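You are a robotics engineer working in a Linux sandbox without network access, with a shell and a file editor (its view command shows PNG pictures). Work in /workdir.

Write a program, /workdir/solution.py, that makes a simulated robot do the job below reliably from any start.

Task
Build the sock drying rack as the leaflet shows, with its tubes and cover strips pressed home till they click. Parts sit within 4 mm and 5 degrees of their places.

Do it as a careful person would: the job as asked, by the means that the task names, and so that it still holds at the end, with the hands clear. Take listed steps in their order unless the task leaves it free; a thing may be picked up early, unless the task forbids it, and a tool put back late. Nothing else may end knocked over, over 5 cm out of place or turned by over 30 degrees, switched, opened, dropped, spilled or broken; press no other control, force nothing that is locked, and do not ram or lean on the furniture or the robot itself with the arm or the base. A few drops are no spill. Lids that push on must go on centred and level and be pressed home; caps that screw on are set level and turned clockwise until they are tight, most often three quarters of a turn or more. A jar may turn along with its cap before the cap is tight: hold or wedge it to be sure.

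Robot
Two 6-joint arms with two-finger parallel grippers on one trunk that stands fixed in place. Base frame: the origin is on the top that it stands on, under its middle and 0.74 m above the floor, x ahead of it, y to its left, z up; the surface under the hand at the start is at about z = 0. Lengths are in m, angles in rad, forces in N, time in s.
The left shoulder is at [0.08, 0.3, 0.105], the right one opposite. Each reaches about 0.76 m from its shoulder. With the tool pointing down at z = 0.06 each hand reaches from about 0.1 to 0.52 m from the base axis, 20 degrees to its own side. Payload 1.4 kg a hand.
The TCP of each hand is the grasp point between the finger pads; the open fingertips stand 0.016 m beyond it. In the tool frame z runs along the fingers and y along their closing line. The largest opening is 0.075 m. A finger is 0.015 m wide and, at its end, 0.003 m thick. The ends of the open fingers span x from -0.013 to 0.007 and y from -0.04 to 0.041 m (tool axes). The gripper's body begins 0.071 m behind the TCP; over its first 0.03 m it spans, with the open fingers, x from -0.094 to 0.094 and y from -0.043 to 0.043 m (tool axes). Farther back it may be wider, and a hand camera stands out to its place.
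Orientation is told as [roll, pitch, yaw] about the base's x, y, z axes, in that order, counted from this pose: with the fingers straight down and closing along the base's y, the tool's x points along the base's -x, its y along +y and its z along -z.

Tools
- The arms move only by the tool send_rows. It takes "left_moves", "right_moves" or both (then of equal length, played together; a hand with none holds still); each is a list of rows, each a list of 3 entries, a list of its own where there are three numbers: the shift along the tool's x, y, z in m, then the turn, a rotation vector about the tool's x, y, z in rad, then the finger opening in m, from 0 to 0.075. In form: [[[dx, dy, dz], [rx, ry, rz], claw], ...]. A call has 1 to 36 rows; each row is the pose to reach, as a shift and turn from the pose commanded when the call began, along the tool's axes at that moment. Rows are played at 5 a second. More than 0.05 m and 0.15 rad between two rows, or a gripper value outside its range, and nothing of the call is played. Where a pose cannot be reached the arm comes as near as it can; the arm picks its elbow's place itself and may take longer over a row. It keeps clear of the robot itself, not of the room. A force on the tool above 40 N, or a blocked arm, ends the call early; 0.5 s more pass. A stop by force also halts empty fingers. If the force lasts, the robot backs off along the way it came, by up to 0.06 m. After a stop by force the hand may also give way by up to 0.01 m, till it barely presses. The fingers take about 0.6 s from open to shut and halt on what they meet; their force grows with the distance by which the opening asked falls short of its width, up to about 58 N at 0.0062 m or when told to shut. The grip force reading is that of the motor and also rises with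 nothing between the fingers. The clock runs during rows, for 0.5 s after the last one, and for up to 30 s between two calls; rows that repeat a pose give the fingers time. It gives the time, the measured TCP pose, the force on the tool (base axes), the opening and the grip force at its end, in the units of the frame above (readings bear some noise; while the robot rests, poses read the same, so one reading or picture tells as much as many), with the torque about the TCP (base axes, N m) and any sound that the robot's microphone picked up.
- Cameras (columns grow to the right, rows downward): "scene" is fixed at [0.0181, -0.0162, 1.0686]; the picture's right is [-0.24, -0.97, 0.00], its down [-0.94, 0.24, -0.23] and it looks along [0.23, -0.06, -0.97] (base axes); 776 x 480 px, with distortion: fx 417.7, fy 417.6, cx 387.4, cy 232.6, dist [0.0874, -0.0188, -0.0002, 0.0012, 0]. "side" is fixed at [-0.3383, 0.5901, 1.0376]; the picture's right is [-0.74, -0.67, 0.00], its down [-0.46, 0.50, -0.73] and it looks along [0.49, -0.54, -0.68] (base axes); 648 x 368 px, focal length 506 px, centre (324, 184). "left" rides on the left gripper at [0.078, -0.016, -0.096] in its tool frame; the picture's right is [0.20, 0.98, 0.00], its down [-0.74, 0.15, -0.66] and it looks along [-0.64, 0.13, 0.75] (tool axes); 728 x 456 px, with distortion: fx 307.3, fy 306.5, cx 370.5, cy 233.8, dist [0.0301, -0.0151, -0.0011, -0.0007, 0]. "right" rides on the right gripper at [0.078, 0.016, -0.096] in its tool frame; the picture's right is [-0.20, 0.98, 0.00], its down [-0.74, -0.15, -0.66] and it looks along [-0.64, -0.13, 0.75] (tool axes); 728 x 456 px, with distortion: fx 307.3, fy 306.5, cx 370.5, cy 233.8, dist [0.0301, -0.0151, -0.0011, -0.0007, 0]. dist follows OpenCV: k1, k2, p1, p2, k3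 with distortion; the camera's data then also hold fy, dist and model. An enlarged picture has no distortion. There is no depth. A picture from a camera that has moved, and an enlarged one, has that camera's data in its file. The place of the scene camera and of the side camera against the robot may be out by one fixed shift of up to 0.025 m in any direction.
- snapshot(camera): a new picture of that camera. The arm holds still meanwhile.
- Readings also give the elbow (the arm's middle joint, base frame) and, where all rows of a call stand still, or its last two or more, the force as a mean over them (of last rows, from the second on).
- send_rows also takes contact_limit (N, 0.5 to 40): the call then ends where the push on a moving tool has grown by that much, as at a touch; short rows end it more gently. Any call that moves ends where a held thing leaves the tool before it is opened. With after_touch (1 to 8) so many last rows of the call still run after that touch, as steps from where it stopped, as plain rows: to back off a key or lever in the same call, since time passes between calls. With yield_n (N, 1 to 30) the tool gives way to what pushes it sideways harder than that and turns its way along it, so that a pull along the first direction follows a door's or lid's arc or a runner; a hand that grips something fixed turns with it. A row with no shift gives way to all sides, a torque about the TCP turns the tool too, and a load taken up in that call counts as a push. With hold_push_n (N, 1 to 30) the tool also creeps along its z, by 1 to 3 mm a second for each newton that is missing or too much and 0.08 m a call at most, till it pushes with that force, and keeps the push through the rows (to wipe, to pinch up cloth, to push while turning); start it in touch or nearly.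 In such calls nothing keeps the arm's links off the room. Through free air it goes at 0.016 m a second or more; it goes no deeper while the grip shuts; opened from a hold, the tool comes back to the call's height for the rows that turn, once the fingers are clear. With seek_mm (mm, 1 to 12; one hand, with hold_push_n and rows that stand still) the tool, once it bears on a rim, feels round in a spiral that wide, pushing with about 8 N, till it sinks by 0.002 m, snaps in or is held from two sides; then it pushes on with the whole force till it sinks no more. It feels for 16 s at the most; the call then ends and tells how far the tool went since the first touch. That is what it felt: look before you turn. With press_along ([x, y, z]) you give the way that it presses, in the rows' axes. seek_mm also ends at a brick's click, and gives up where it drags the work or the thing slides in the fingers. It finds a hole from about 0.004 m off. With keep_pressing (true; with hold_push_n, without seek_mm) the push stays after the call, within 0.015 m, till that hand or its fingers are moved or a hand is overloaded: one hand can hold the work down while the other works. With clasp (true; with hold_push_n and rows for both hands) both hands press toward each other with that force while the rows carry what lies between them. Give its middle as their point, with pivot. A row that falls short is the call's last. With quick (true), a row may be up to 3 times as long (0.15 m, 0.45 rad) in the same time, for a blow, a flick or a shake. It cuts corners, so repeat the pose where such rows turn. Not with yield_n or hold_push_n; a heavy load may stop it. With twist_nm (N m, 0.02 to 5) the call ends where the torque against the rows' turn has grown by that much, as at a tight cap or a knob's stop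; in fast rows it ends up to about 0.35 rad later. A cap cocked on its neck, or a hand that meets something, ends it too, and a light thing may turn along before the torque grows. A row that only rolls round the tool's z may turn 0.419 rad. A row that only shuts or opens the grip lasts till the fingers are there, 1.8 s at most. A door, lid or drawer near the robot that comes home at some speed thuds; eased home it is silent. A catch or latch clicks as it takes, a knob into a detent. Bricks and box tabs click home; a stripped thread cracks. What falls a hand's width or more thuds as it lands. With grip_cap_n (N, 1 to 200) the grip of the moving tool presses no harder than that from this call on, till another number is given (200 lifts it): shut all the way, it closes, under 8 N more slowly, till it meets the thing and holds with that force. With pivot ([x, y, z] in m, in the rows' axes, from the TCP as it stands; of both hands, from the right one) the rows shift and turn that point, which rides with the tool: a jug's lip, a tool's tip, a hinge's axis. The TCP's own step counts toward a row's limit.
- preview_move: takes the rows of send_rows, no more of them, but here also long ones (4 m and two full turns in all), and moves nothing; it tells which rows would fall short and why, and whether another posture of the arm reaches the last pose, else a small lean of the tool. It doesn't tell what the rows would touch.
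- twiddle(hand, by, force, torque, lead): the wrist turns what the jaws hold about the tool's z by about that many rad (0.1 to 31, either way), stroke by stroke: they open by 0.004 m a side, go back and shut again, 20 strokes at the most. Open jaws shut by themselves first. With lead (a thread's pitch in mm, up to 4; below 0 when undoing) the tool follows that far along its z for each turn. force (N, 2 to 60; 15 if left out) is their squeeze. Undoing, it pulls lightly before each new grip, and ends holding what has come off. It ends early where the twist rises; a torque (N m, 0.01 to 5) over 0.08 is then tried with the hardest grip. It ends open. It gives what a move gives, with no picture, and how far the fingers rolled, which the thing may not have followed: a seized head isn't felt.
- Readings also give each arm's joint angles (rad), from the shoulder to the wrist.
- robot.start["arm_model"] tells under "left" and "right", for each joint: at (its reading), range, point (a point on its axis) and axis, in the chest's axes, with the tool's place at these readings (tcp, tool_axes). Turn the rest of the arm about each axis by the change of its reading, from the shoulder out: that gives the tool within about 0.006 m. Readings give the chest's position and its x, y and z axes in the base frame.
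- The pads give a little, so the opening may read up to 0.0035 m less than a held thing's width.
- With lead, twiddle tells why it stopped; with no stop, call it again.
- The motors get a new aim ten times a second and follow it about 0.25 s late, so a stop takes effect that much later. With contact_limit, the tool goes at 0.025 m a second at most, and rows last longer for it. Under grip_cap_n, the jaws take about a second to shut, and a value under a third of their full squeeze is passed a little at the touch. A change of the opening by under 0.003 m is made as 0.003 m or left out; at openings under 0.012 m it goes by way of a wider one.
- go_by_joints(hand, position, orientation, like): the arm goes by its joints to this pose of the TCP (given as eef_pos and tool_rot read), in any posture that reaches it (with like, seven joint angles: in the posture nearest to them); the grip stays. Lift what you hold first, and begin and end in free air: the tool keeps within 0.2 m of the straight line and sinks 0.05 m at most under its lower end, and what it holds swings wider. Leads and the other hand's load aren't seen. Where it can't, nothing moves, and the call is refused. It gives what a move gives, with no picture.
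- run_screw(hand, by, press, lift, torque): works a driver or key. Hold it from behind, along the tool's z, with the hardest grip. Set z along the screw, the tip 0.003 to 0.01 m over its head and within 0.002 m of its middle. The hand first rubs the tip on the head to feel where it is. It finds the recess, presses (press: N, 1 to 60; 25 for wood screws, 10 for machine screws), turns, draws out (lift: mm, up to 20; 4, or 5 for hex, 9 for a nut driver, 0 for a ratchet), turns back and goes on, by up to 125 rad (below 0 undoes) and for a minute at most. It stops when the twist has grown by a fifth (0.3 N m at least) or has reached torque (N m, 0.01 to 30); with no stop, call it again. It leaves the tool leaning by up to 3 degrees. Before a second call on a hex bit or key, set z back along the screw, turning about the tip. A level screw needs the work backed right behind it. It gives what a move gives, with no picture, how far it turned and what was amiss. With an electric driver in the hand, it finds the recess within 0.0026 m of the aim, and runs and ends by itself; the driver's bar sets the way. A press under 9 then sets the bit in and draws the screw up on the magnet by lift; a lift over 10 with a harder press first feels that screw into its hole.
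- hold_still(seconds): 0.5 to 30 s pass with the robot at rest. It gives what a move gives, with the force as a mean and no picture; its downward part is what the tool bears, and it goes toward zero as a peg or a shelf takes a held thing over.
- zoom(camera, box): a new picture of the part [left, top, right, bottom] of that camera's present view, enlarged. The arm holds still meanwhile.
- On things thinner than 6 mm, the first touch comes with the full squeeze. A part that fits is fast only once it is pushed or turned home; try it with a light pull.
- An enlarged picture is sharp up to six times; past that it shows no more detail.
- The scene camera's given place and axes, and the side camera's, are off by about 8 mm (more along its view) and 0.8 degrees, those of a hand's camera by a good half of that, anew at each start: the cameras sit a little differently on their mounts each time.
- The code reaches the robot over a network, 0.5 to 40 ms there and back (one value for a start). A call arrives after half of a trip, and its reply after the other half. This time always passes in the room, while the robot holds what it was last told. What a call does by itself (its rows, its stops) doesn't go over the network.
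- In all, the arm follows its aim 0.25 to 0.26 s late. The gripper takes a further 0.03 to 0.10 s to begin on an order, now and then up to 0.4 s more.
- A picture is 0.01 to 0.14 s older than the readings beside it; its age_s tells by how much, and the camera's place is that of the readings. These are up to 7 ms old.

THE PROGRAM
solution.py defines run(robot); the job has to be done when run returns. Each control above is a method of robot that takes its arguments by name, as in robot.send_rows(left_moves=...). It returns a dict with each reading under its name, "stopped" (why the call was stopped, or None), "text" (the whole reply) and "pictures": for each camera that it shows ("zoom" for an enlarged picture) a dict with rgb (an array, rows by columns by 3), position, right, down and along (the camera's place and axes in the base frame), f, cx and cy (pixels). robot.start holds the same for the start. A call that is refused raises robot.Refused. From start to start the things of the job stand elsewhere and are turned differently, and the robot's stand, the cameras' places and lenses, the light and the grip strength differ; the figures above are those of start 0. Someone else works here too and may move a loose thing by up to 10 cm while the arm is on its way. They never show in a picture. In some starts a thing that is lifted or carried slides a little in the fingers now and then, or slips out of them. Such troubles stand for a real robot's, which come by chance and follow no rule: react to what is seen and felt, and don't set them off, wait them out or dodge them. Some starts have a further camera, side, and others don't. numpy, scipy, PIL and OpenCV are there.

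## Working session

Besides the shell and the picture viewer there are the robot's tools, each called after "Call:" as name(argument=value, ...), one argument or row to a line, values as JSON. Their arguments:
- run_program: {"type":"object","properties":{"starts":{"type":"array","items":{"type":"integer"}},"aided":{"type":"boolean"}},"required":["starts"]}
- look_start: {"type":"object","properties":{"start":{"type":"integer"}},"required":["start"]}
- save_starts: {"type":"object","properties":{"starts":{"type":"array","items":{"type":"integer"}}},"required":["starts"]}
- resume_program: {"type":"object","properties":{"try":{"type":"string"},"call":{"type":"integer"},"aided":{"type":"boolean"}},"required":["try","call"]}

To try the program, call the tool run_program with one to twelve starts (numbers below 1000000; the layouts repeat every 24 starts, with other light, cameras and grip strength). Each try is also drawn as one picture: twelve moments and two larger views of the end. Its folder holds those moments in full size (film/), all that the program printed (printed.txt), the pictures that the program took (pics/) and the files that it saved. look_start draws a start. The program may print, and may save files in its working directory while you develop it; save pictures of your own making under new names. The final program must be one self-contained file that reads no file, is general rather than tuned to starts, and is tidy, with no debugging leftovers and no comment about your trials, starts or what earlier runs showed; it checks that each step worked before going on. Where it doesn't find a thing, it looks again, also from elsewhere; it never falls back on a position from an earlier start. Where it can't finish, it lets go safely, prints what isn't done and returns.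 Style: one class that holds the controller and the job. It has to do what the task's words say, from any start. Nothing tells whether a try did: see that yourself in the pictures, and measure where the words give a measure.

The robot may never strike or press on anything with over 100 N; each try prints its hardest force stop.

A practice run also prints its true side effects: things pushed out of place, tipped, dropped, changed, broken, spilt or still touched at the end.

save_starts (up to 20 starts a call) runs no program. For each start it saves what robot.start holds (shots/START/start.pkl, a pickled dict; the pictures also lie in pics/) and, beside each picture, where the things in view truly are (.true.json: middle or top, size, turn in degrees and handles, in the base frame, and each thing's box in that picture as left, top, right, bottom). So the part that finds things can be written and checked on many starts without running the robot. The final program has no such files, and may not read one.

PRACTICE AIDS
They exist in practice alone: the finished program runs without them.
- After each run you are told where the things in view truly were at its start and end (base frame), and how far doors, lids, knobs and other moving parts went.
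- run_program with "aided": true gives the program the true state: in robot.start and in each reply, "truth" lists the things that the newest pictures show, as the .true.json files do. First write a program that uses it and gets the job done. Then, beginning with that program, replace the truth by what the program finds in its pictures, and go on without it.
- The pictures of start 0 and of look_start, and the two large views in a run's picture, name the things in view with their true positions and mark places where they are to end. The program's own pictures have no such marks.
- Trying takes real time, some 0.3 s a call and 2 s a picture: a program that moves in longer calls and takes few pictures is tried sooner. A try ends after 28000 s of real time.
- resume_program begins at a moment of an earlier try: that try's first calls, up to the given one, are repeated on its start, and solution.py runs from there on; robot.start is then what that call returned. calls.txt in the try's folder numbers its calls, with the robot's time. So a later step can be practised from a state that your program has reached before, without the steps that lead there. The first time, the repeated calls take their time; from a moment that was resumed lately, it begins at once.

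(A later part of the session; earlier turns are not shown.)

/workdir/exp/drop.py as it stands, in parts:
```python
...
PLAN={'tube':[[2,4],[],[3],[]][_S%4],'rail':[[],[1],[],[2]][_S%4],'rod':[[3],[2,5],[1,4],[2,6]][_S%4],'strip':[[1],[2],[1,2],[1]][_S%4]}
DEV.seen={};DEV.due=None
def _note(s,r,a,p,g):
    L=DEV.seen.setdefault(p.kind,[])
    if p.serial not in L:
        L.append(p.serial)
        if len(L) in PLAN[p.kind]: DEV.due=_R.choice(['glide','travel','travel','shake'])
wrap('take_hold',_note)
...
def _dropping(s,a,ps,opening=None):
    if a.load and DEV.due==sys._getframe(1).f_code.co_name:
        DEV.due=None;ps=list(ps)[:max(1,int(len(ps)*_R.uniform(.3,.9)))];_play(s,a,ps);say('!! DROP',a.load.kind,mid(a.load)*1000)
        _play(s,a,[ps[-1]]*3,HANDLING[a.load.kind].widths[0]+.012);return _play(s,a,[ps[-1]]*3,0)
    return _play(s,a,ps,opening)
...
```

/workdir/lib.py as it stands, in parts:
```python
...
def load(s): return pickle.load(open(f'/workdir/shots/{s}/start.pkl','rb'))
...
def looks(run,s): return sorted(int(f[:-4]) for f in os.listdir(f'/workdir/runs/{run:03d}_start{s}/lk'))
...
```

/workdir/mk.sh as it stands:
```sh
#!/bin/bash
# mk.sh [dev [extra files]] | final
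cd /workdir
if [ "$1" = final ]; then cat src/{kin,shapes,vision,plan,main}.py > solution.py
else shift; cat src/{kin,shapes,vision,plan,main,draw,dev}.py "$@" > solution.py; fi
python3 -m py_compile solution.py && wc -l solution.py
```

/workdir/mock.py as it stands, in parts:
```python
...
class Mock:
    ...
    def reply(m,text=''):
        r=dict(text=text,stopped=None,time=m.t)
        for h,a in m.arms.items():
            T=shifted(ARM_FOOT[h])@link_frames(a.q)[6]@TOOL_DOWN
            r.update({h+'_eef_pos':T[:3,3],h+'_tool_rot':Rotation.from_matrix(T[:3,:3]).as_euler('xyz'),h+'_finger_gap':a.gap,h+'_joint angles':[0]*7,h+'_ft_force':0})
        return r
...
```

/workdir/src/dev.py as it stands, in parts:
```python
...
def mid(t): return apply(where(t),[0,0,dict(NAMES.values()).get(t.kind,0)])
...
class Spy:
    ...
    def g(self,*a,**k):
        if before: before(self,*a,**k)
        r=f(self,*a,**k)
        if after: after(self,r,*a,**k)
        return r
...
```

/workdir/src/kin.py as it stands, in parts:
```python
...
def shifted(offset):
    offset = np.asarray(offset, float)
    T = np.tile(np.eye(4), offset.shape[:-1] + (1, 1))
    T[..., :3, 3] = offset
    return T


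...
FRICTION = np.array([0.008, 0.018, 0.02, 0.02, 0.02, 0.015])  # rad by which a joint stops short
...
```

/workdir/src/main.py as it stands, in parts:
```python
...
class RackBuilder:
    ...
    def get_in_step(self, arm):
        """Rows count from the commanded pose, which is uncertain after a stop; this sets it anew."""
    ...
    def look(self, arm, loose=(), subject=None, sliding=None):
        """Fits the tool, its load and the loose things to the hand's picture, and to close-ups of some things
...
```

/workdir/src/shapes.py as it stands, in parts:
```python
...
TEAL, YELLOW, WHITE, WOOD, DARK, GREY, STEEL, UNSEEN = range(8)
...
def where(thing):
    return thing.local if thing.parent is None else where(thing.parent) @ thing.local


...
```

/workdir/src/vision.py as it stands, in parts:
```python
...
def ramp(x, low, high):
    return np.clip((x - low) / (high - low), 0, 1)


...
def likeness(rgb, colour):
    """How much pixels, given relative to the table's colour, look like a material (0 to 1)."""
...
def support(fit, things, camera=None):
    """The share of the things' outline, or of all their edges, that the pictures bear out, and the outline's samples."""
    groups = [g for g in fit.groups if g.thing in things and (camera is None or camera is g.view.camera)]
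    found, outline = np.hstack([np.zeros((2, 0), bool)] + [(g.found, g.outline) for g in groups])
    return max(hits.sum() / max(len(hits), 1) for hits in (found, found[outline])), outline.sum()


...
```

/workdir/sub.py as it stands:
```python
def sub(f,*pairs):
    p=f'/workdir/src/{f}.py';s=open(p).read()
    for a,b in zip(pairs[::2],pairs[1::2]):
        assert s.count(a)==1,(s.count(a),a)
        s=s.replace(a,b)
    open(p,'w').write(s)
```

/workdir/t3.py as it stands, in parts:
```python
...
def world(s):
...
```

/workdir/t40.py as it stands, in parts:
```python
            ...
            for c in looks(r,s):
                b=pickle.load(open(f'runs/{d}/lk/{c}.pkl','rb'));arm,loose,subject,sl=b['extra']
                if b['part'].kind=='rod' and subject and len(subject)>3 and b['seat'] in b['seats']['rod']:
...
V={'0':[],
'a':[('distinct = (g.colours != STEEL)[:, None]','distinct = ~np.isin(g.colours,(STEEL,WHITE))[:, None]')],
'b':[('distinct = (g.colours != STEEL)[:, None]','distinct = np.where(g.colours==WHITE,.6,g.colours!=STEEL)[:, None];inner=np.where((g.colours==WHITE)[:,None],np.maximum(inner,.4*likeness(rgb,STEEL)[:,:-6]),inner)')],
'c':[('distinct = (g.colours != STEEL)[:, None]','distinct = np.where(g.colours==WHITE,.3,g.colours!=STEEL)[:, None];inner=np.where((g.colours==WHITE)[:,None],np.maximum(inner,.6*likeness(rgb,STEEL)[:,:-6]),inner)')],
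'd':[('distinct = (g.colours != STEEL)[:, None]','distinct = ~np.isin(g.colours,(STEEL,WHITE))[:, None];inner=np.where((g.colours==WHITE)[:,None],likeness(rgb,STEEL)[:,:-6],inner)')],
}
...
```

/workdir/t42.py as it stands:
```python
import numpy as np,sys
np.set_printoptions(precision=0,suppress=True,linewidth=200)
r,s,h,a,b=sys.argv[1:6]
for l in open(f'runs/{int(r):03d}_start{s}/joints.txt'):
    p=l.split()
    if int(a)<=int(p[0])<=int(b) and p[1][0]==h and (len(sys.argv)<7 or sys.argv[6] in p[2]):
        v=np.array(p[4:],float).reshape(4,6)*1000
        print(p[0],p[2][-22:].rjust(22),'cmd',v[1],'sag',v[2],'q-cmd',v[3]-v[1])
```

```bash
cd /workdir
PYTHONPATH=. python3 - <<'E'
from sub import sub
sub('main','''                arm.command = arm.q + arm.sag if reply["stopped"] else path[max(int(short[1]) - 2, 0)]
                arm.in_step = False
                self.get_in_step(arm)
''','''                for halted in self.arms if reply["stopped"] else [arm]:
                    halted.command, halted.sag, halted.in_step = halted.q, 0, False
                self.get_in_step(arm)
''')
E
cat > t40v.py <<'E'
V['e']=[('''    inner, outer = like[:, :-6], like[:, 6:]
    distinct = (g.colours != STEEL)[:, None]
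''','''    coloured, distinct = like.max(1) > 0.2, ~np.isin(g.colours, (WHITE, STEEL))[:, None]
    like = like if distinct.all() else np.where(distinct, like, likeness(rgb, STEEL))
    inner, outer = like[:, :-6], like[:, 6:]
'''),('g.found = score[best] > 0.12','g.found = coloured & (score[best] > 0.12)')]
E
cat > t43.py <<'E'
# rod pick looks + absent-rod support under variants
import sys;A=sys.argv[1:];sys.argv=sys.argv[:1]
exec(open('t40.py').read())
P=[]
for d in sorted(os.listdir('runs')):
    if d[:3]=='027':
        s=int(d[9:])
        for c in looks(27,s):
            b=pickle.load(open(f'runs/{d}/lk/{c}.pkl','rb'));arm,loose,subject,sl=b['extra']
            if b['part'].kind=='rod' and subject and len(subject)==1: P.append((27,s,c))
for v in A:
    t=src
    for a,b in V[v]: assert a in t;t=t.replace(a,b)
    exec(t,G);E=[];S=[];N=[]
    for r,s,c in P[::2]:
        b=lk(r,s,c);arm,loose,subject,sl=b.extra;p=b.part;F=b.look(arm,loose,subject);m=mid(p);S.append(max(support(F,[p],w.camera)[0] for w in F.views))
        b=lk(r,s,c);arm,loose,subject,sl=b.extra;p=b.part;p.local=p.local@shifted((.003,.003,0));F=b.look(arm,loose,subject);E.append(np.linalg.norm(mid(p)-m)*1000)
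        b=lk(r,s,c);arm,loose,subject,sl=b.extra;p=b.part;p.local=p.local@shifted((0,.017,0));F=b.look(arm,loose,subject);N.append(max(support(F,[p],w.camera)[0] for w in F.views))
    print(v,len(E),'conv',np.percentile(E,[50,90,100]),'present',np.percentile(S,[0,10,50])*100,'absent',np.percentile(N,[50,90,100])*100,flush=True)
E
(timeout 560 python3 t40.py e > v/o1.txt 2>&1 &  timeout 560 python3 t43.py 0 d e > v/o2.txt 2>&1; wait); cut -c1-200 v/o1.txt v/o2.txt
```

```text
e held 146 [0.8 1.  1.6 2.1 3.1] [(np.float64(2.3), 27, 404, 536), (np.float64(2.6), 27, 412, 489), (np.float64(3.1), 27, 415, 414)]
e free 74 [0.8 1.1 1.3 1.9 2.2] [(np.float64(1.9), 27, 401, 386), (np.float64(2.1), 26, 411, 486), (np.float64(2.2), 27, 404, 363)]
e hover 109 [ 1.   1.4  1.8  2.5 40.1] [(np.float64(2.6), 27, 404, 644), (np.float64(7.7), 26, 401, 533), (np.float64(40.1), 26, 406, 653)]
0 39 conv [0.1 0.8 4.7] present [83.  91.4 95.8] absent [ 0.  14.2 44.6]
d 39 conv [ 0.   4.1 10.5] present [ 92.   98.5 100. ] absent [53.  68.8 80.9]
e 39 conv [ 0.   4.1 10.1] present [ 94.3  98.5 100. ] absent [36.5 49.9 69.1]
```

```bash
cd /workdir; cat >> t40v.py <<'E'
def _v(lo,hi,pen): return [('''    inner, outer = like[:, :-6], like[:, 6:]
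    distinct = (g.colours != STEEL)[:, None]
''',f'''    distinct = (g.colours != STEEL)[:, None]
    if g.colours[0]==WHITE:
        lg=np.log(rgb);like=np.maximum(like,ramp(lg[...,2]-lg[...,0],{lo},{hi})*likeness(rgb,STEEL)*ramp(lg[...,1],-1.0,-.6));distinct={pen}
    inner, outer = like[:, :-6], like[:, 6:]
''')]
V['g']=_v(.03,.15,0);V['h']=_v(.08,.2,.25)
E
(timeout 570 python3 t40.py g > v/o1.txt 2>&1 &  timeout 570 python3 t43.py g h > v/o2.txt 2>&1; wait); cut -c1-200 v/o1.txt v/o2.txt
```

```text
g held 146 [0.7 1.  1.6 2.1 3.1] [(np.float64(2.2), 27, 404, 536), (np.float64(2.5), 27, 412, 489), (np.float64(3.1), 27, 415, 414)]
g free 74 [0.8 1.1 1.3 1.9 2.2] [(np.float64(1.9), 27, 401, 386), (np.float64(2.1), 26, 411, 486), (np.float64(2.2), 27, 404, 363)]
g hover 109 [ 1.   1.4  1.8  2.6 40. ] [(np.float64(3.2), 26, 401, 629), (np.float64(6.6), 26, 401, 533), (np.float64(40.0), 26, 406, 653)]
g 39 conv [0.  2.9 5. ] present [ 94.   98.6 100. ] absent [23.2 43.  66. ]
h 39 conv [0.  1.8 5.6] present [ 92.   98.4 100. ] absent [20.6 37.4 65.5]
```

```bash
cd /workdir; PYTHONPATH=. python3 - <<'E'
from sub import sub
sub('shapes','TEAL, YELLOW, WHITE, WOOD, DARK, GREY, STEEL, UNSEEN = range(8)','TEAL, YELLOW, WHITE, WOOD, DARK, GREY, STEEL, UNSEEN, PALE = range(9)')
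sub('vision','''    return 1 - np.maximum(likeness(rgb, TEAL), likeness(rgb, YELLOW))
''','''    plain = 1 - np.maximum(likeness(rgb, TEAL), likeness(rgb, YELLOW))
    return plain * ramp(green - warm, 0.03, 0.15) * ramp(light, -1, -0.6) if colour == PALE else plain
''','''    for colour in np.unique(g.colours):
        like[g.colours == colour] = likeness(rgb[g.colours == colour], colour)
''','''    colours = np.where((g.colours == WHITE) & (g.world[:, 2] > 0.1), PALE, g.colours)  # shaded, before the leaflet
    for colour in np.unique(colours):
        like[colours == colour] = likeness(rgb[colours == colour], colour)
''','''    distinct = (g.colours != STEEL)[:, None]
''','''    distinct = ~np.isin(colours, (STEEL, PALE))[:, None]
''')
E
(timeout 570 python3 t40.py 0 > v/o1.txt 2>&1 &) ; cat t36.py; python3 t36.py 27; python3 t42.py 27 412 r 40 260 pick | cut -c1-150
```

```text
import re,glob,sys,numpy as np,collections
np.set_printoptions(precision=1,suppress=True,linewidth=200)
S=collections.defaultdict(list)
for run in sys.argv[1:]:
  for d in sorted(glob.glob(f'runs/{int(run):03d}_start*')):
    for l in open(d+'/log.txt'):
        if '==== PICK' in l: k=l.split()[5]
        if '] settle' in l: se=np.array(re.findall(r'\[([-\d. ]+)\]',l)[0].split(),float)
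        if 'trail' in l:
            t=np.array([x.split() for x in re.findall(r'\[([-\d. ]+)\]',l.split('trail')[1])],float)
            S[k].append((*np.linalg.norm(t[[0,min(1,len(t)-1),min(2,len(t)-1),-1]],axis=1),np.linalg.norm(se[:3]),*t[0],*t[-1]))
for k,v in S.items():
    v=np.array(v);c=v[v[:,0]>2]
    print(k,len(v),'corrected',len(c),'median by step',np.median(c[:,:4],0),'p90',np.percentile(c[:,:4],90,axis=0),'max',c[:,:4].max(0),'settle p50/90/max',np.percentile(v[:,4],[50,90,100]))
    print('   first mean',v[:,5:8].mean(0),'sd',v[:,5:8].std(0),'last mean',v[:,8:].mean(0),'sd',v[:,8:].std(0),'corr with settle',np.corrcoef(v[:,0],v[:,4])[0,1].round(2))
tube 48 corrected 40 median by step [3.6 4.  4.  3.8] p90 [5.9 6.5 6.9 6.7] max [10.2 10.3 10.8 10.8] settle p50/90/max [3.  4.8 7.2]
   first mean [-1.7  0.2 -2.6] sd [1.6 1.1 2. ] last mean [-2.8  0.1 -1. ] sd [2.2 1.5 1.7] corr with settle 0.12
rail 25 corrected 10 median by step [2.8 1.9 1.5 1.5] p90 [5.5 5.9 6.3 4.7] max [6.1 6.2 7.5 6.2] settle p50/90/max [2.9 4.8 8. ]
   first mean [ 0.2 -0.2 -1. ] sd [1.5 1.  1.4] last mean [-0.  -0.2 -0.6] sd [1.2 1.1 1. ] corr with settle 0.72
rod 78 corrected 49 median by step [2.9 2.1 1.8 1.8] p90 [5.7 4.8 4.8 4.7] max [7.8 5.6 5.4 5. ] settle p50/90/max [2.3 5.2 7.2]
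   first mean [ 0.7  0.1 -0.3] sd [1.7 1.4 2. ] last mean [ 0.5 -0.   0.7] sd [0.9 1.1 1.6] corr with settle 0.07
strip 25 corrected 25 median by step [5.  4.8 4.7 4.8] p90 [5.9 5.7 5.7 5.7] max [6.7 7.2 6.5 7.1] settle p50/90/max [2.  4.3 6.8]
   first mean [ 2.1  0.1 -1.6] sd [1.8 3.4 1.3] last mean [ 2.3  0.1 -0.8] sd [1.3 3.2 1.3] corr with settle -0.45
51    advance/pick/travel cmd [ -25.  193. 1629.  783.  -80. -175.] sag [0. 0. 0. 0. 0. 0.] q-cmd [ -8. -15. -16.  23.  15.  14.]
52      pick/settle/shake cmd [ -25.  193. 1629.  783.  -80. -175.] sag [0. 0. 0. 0. 0. 0.] q-cmd [-1.  3.  9.  1.  0. -3.]
55     advance/pick/glide cmd [  -2.  334. 1658.  606.  -54. -150.] sag [-1.  2.  5.  1. -0. -2.] q-cmd [-10. -20. -14.  25. -13. -16.]
56     advance/pick/glide cmd [  -2.  337. 1668.  603.  -58. -151.] sag [-1.  2.  5.  1. -0. -2.] q-cmd [ -9. -23. -17.  11.  -9. -14.]
57     advance/pick/glide cmd [  -2.  340. 1672.  613.  -63. -152.] sag [-1.  2.  5.  1. -0. -2.] q-cmd [ -6. -26. -20.  -2.  -5.  -9.]
58     advance/pick/glide cmd [  -5.  343. 1676.  626.  -66. -157.] sag [-1.  2.  5.  1. -0. -2.] q-cmd [ -3. -29. -23. -15.  -1.  -4.]
59  assemble/advance/pick cmd [  -7.  312. 1647.  610.  -67. -159.] sag [-1.  2.  5.  1. -0. -2.] q-cmd [-2.  0.  4. -1. -3. -2.]
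60     advance/pick/glide cmd [ -10.  321. 1387.  877.  -73. -163.] sag [-1.  2.  5.  1. -0. -2.] q-cmd [ -1.  -8.  39. -32.   2.   1.]
108    advance/pick/travel cmd [ 135.   32. 1900.  507.   -2.  -32.] sag [0. 0. 0. 0. 0. 0.] q-cmd [ -5. -23.  -6.  20.  10. -17.]
109      pick/settle/shake cmd [ 135.   32. 1900.  507.   -2.  -32.] sag [0. 0. 0. 0. 0. 0.] q-cmd [ 3.  4.  3. -1.  5.  2.]
112     advance/pick/glide cmd [ 141.  214. 1854.  342.   -5.  -31.] sag [ 2.  3.  2. -1.  3.  1.] q-cmd [ -3. -19.  26.  26.   4.  -1.]
113     advance/pick/glide cmd [ 142.  217. 1851.  338.   -3.  -29.] sag [ 2.  3.  2. -1.  3.  1.] q-cmd [ -3. -15.  19.  23.   3.  -1.]
114     advance/pick/glide cmd [ 142.  214. 1856.  338.   -2.  -29.] sag [ 2.  3.  2. -1.  3.  1.] q-cmd [ -1. -13.  15.  15.   5.  -0.]
115     advance/pick/glide cmd [ 141.  212. 1860.  345.   -3.  -29.] sag [ 2.  3.  2. -1.  3.  1.] q-cmd [  0. -11.  11.   8.   5.  -1.]
116  assemble/advance/pick cmd [ 139.  198. 1869.  354.   -1.  -31.] sag [ 2.  3.  2. -1.  3.  1.] q-cmd [0. 1. 2. 1. 2. 0.]
117     advance/pick/glide cmd [ 134.  147. 1635.  622.   -7.  -37.] sag [ 2.  3.  2. -1.  3.  1.] q-cmd [  2.  25.  33. -32.   5.   4.]
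202    advance/pick/travel cmd [ 519.  354. 1447. 1018.  697. 1055.] sag [0. 0. 0. 0. 0. 0.] q-cmd [ -9. -17.   0.   5. -16.   6.]
203      pick/settle/shake cmd [ 519.  354. 1447. 1018.  697. 1055.] sag [0. 0. 0. 0. 0. 0.] q-cmd [-2.  3.  8. -5.  1. -4.]
206     advance/pick/glide cmd [ 425.  430. 1546.  796.  639.  943.] sag [-1.  2.  5. -3.  0. -3.] q-cmd [  6. -22. -21.  32.  16.  13.]
207     advance/pick/glide cmd [ 426.  435. 1551.  784.  642.  942.] sag [-1.  2.  5. -3.  0. -3.] q-cmd [  6. -22. -20.  27.  12.  11.]
208  assemble/advance/pick cmd [ 432.  411. 1526.  814.  654.  956.] sag [-1.  2.  5. -3.  0. -3.] q-cmd [-1.  1.  5. -4.  2. -3.]
209     advance/pick/glide cmd [ 427.  425. 1260. 1081.  651.  946.] sag [-1.  2.  5. -3.  0. -3.] q-cmd [  3. -12.  22. -24.   5.   3.]
246    advance/pick/travel cmd [  180.   268.  1720.  1056.  -472. -1310.] sag [0. 0. 0. 0. 0. 0.] q-cmd [-10. -17. -22.  25.  16.  15.]
247      pick/settle/shake cmd [  180.   268.  1720.  1056.  -472. -1310.] sag [0. 0. 0. 0. 0. 0.] q-cmd [1. 3. 4. 3. 3. 1.]
250     advance/pick/glide cmd [  188.   328.  1859.   868.  -496. -1314.] sag [1. 2. 2. 2. 2. 0.] q-cmd [ -4. -18. -17.  25.  15.   3.]
251  assemble/advance/pick cmd [  183.   308.  1840.   892.  -483. -1311.] sag [1. 2. 2. 2. 2. 0.] q-cmd [-1.  0.  3. -2.  3.  2.]
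252     advance/pick/glide cmd [  177.   242.  1669.  1108.  -482. -1315.] sag [1. 2. 2. 2. 2. 0.] q-cmd [  3.  32.  22. -24.   2.   5.]
```

```bash
cd /workdir; cut -c1-150 v/o1.txt; grep -n "sag" src/main.py src/shapes.py src/dev.py | cut -c1-170; cat mk2.sh
```

```text
src/main.py:99:        postures = [arm.command, *np.clip(postures, Q_LOW + arm.sag, Q_HIGH + arm.sag)]
src/main.py:102:            moves = twist(inv(link_frames(arm.command - arm.sag)[6]) @ link_frames(path[:36] - arm.sag)[:, 6])
src/main.py:109:                    halted.command, halted.sag, halted.in_step = halted.q, 0, False
src/main.py:125:                arm.command, arm.sag, arm.in_step = arm.q, 0, True
src/main.py:134:        """Brings the free arm to rest at q, and allows in this place for what it sags off its aim."""
src/main.py:137:            sag = np.clip(arm.sag + 0.6 * (arm.q - q), -FRICTION, FRICTION)
src/main.py:138:            arm.command, arm.sag = arm.command + sag - arm.sag, sag
src/main.py:178:        route[0] = arm.command = arm.command - arm.sag
src/main.py:179:        arm.sag = 0
src/shapes.py:270:                          failures=0, opening=0.075, sag=0, in_step=True, watching=False)
src/dev.py:53:    print(DEV.calls,a.hand,'/'.join(names),a.load.kind if a.load else '-',*np.r_[DEV.q0,a.command-a.sag,a.sag+np.zeros(6),a.q].round(4).tolist(),file=DEV.jo
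src/dev.py:97:            for a in b.arms: a.sag=0;a.in_step=False
#!/bin/bash
# mk2.sh "S faults" "S faults" : two mock runs side by side
cd /workdir; rm -rf runs/000_*; ./mk.sh dev >/dev/null
timeout 560 python3 mock.py $1 > /tmp/m1.txt 2>&1 & timeout 560 python3 mock.py $2 > /tmp/m2.txt 2>&1; wait
tail -qn 4 /tmp/m1.txt /tmp/m2.txt | cut -c1-160; ./brief.sh 0 | cut -c1-1200
```

```bash
cd /workdir; PYTHONPATH=. python3 - <<'E'
from sub import sub
sub('main','''            sag = np.clip(arm.sag + 0.6 * (arm.q - q), -FRICTION, FRICTION)
            arm.command, arm.sag = arm.command + sag - arm.sag, sag
''','''            allow_for_sag(arm, np.clip(arm.sag + 0.6 * (arm.q - q), -FRICTION, FRICTION))
''','''        route[0] = arm.command = arm.command - arm.sag
        arm.sag = 0
''','''        allow_for_sag(arm, USUAL_SAG)
        route[0] = arm.command
''','''def misplacement(part, pose):''','''def allow_for_sag(arm, sag):
    """Changes by how much the motors' aim is set off from the postures asked, leaving the present aim as it is."""
    arm.command, arm.sag = arm.command + sag - arm.sag, sag


def misplacement(part, pose):''')
sub('kin','''STIFFNESS = np''','''USUAL_SAG = np.array([0, 0.004, 0.005, 0.001, 0.001, 0])  # rad by which it settles below its aim
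STIFFNESS = np''')
E
sleep 200; cut -c1-150 v/o1.txt
```

```text
0 held 146 [0.8 1.  1.6 2.1 3.2] [(np.float64(2.1), 27, 404, 654), (np.float64(2.5), 27, 412, 489), (np.float64(3.2), 27, 415, 414)]
0 free 74 [0.8 1.1 1.3 1.9 2.2] [(np.float64(1.9), 27, 401, 386), (np.float64(2.1), 26, 411, 486), (np.float64(2.2), 27, 404, 363)]
0 hover 109 [ 1.   1.4  1.8  2.6 40.1] [(np.float64(3.2), 26, 401, 629), (np.float64(6.6), 26, 401, 533), (np.float64(40.1), 26, 406, 653)]
```

```bash
cd /workdir; ./mk2.sh "1004 drop:14" "1006 move:5" | sed -E 's/[0-9]+:[lr]-(tube\*|rail|rod)\. //g'
```

```text
the strip is no longer where it was
Not done: strip
real 194 cpu 193 {'send_rows': (405, 6), 'snapshotscene': (29, 1), 'zoomscene': (145, 8), 'snapshotleft': (36, 3), 'snapshotright': (48, 4), 'zoomleft': (28, 3)
mock 1004 seated 13 clicks 5
the rail or its seat is not where it should be
real 109 cpu 108 {'send_rows': (400, 6), 'snapshotscene': (21, 1), 'zoomscene': (102, 8), 'snapshotleft': (63, 5), 'snapshotright': (21, 2), 'zoomleft': (13, 1)
mock 1006 seated 14 clicks 6
000_start1004 524:r-strip. P* 576:r-strip <585 the strip has slipped out of the fingers > <586 LOSE strip [ 218.8 -102.7  233.3]> 600:r-strip <607 LOSE strip [ 195.1 -296.7   14.2]> <607 the fingers missed the strip > 623:r-strip <628 the strip is no longer where it was > 635:r-strip <642 LOSE strip [ 207.7 -266.1   10.2]> <642 the fingers missed the strip > 658:r-strip <663 the strip is no longer where it was > 668:r-strip <675 LOSE strip [ 207.9 -266.1   10.1]> <675 the fingers missed the strip > 691:r-strip <698 LOSE strip [ 206.5 -269.4   11.5]> <698 the fingers missed the strip > 714:r-strip <719 the strip is no longer where it was >
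000_start1006 221:l-rail <241 the rail or its seat is not where it should be > <250 LOSE base [313.9 125.7  17. ]>. 558:r-strip. P* 612:l-strip. P*
```

```bash
cd /workdir; sed -i "s/_R.choice(\['glide','travel','travel','shake'\])/_R.choice(['glide','glide','travel'])/; s/^DEV.seen={};DEV.due=None/DEV.seen={};DEV.due=None\nif _S<\/\/100!=5: PLAN={k:[] for k in PLAN}/; s/_S<\/\/100/_S\/\/100/" exp/drop.py
sed -i "s/^PLAN=.*/PLAN={'tube':[[2],[],[3],[]][_S%4],'rail':[[],[1],[],[2]][_S%4],'rod':[[3],[5],[1],[6]][_S%4],'strip':[[1],[2],[2],[1]][_S%4]}/; s/_R.uniform(.3,.9)/_R.uniform(.5,1)/" exp/drop.py; cat exp/drop.py | head -6; ./mk.sh dev exp/drop.py; cp -r src old/src_028; rm -rf runs/000_*; timeout 100 python3 mock.py 1003 2>&1 | tail -3; df -h /workdir | tail -1
```

```text
# dev only: lets go of parts on purpose, to practise the recovery
_S=int(re.search(r'start(\d+)',os.getcwd())[1]);_R=np.random.default_rng(_S)
PLAN={'tube':[[2],[],[3],[]][_S%4],'rail':[[],[1],[],[2]][_S%4],'rod':[[3],[5],[1],[6]][_S%4],'strip':[[1],[2],[2],[1]][_S%4]}
DEV.seen={};DEV.due=None
if _S//100!=5: PLAN={k:[] for k in PLAN}
def _note(s,r,a,p,g):
2053 solution.py
/dev/vda        252G   17G   65G  20% /
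```

```bash
cd /workdir; ./brief.sh 0 | cut -c1-400; rm -rf runs/000_*; ls runs | tail -2; tail -5 solution.py | cut -c1-120
```

```text
000_start1003 54:r-tube*. 98:r-tube*. 144:r-tube*. 188:r-tube*. 230:r-rail. 269:r-rail. 310:l-rod. 348:r-rod. 391:r-rod. 432:r-rod. 475:r-rod. 518:r-rod. 559:r-strip
027_start418
027_start419
    if a.load and DEV.due==sys._getframe(1).f_code.co_name:
        DEV.due=None;ps=list(ps)[:max(1,int(len(ps)*_R.uniform(.5,1)))];_play(s,a,ps);say('!! DROP',a.load.kind,mid(a.lo
        _play(s,a,[ps[-1]]*3,HANDLING[a.load.kind].widths[0]+.012);return _play(s,a,[ps[-1]]*3,0)
    return _play(s,a,ps,opening)
RackBuilder.play=_dropping
```

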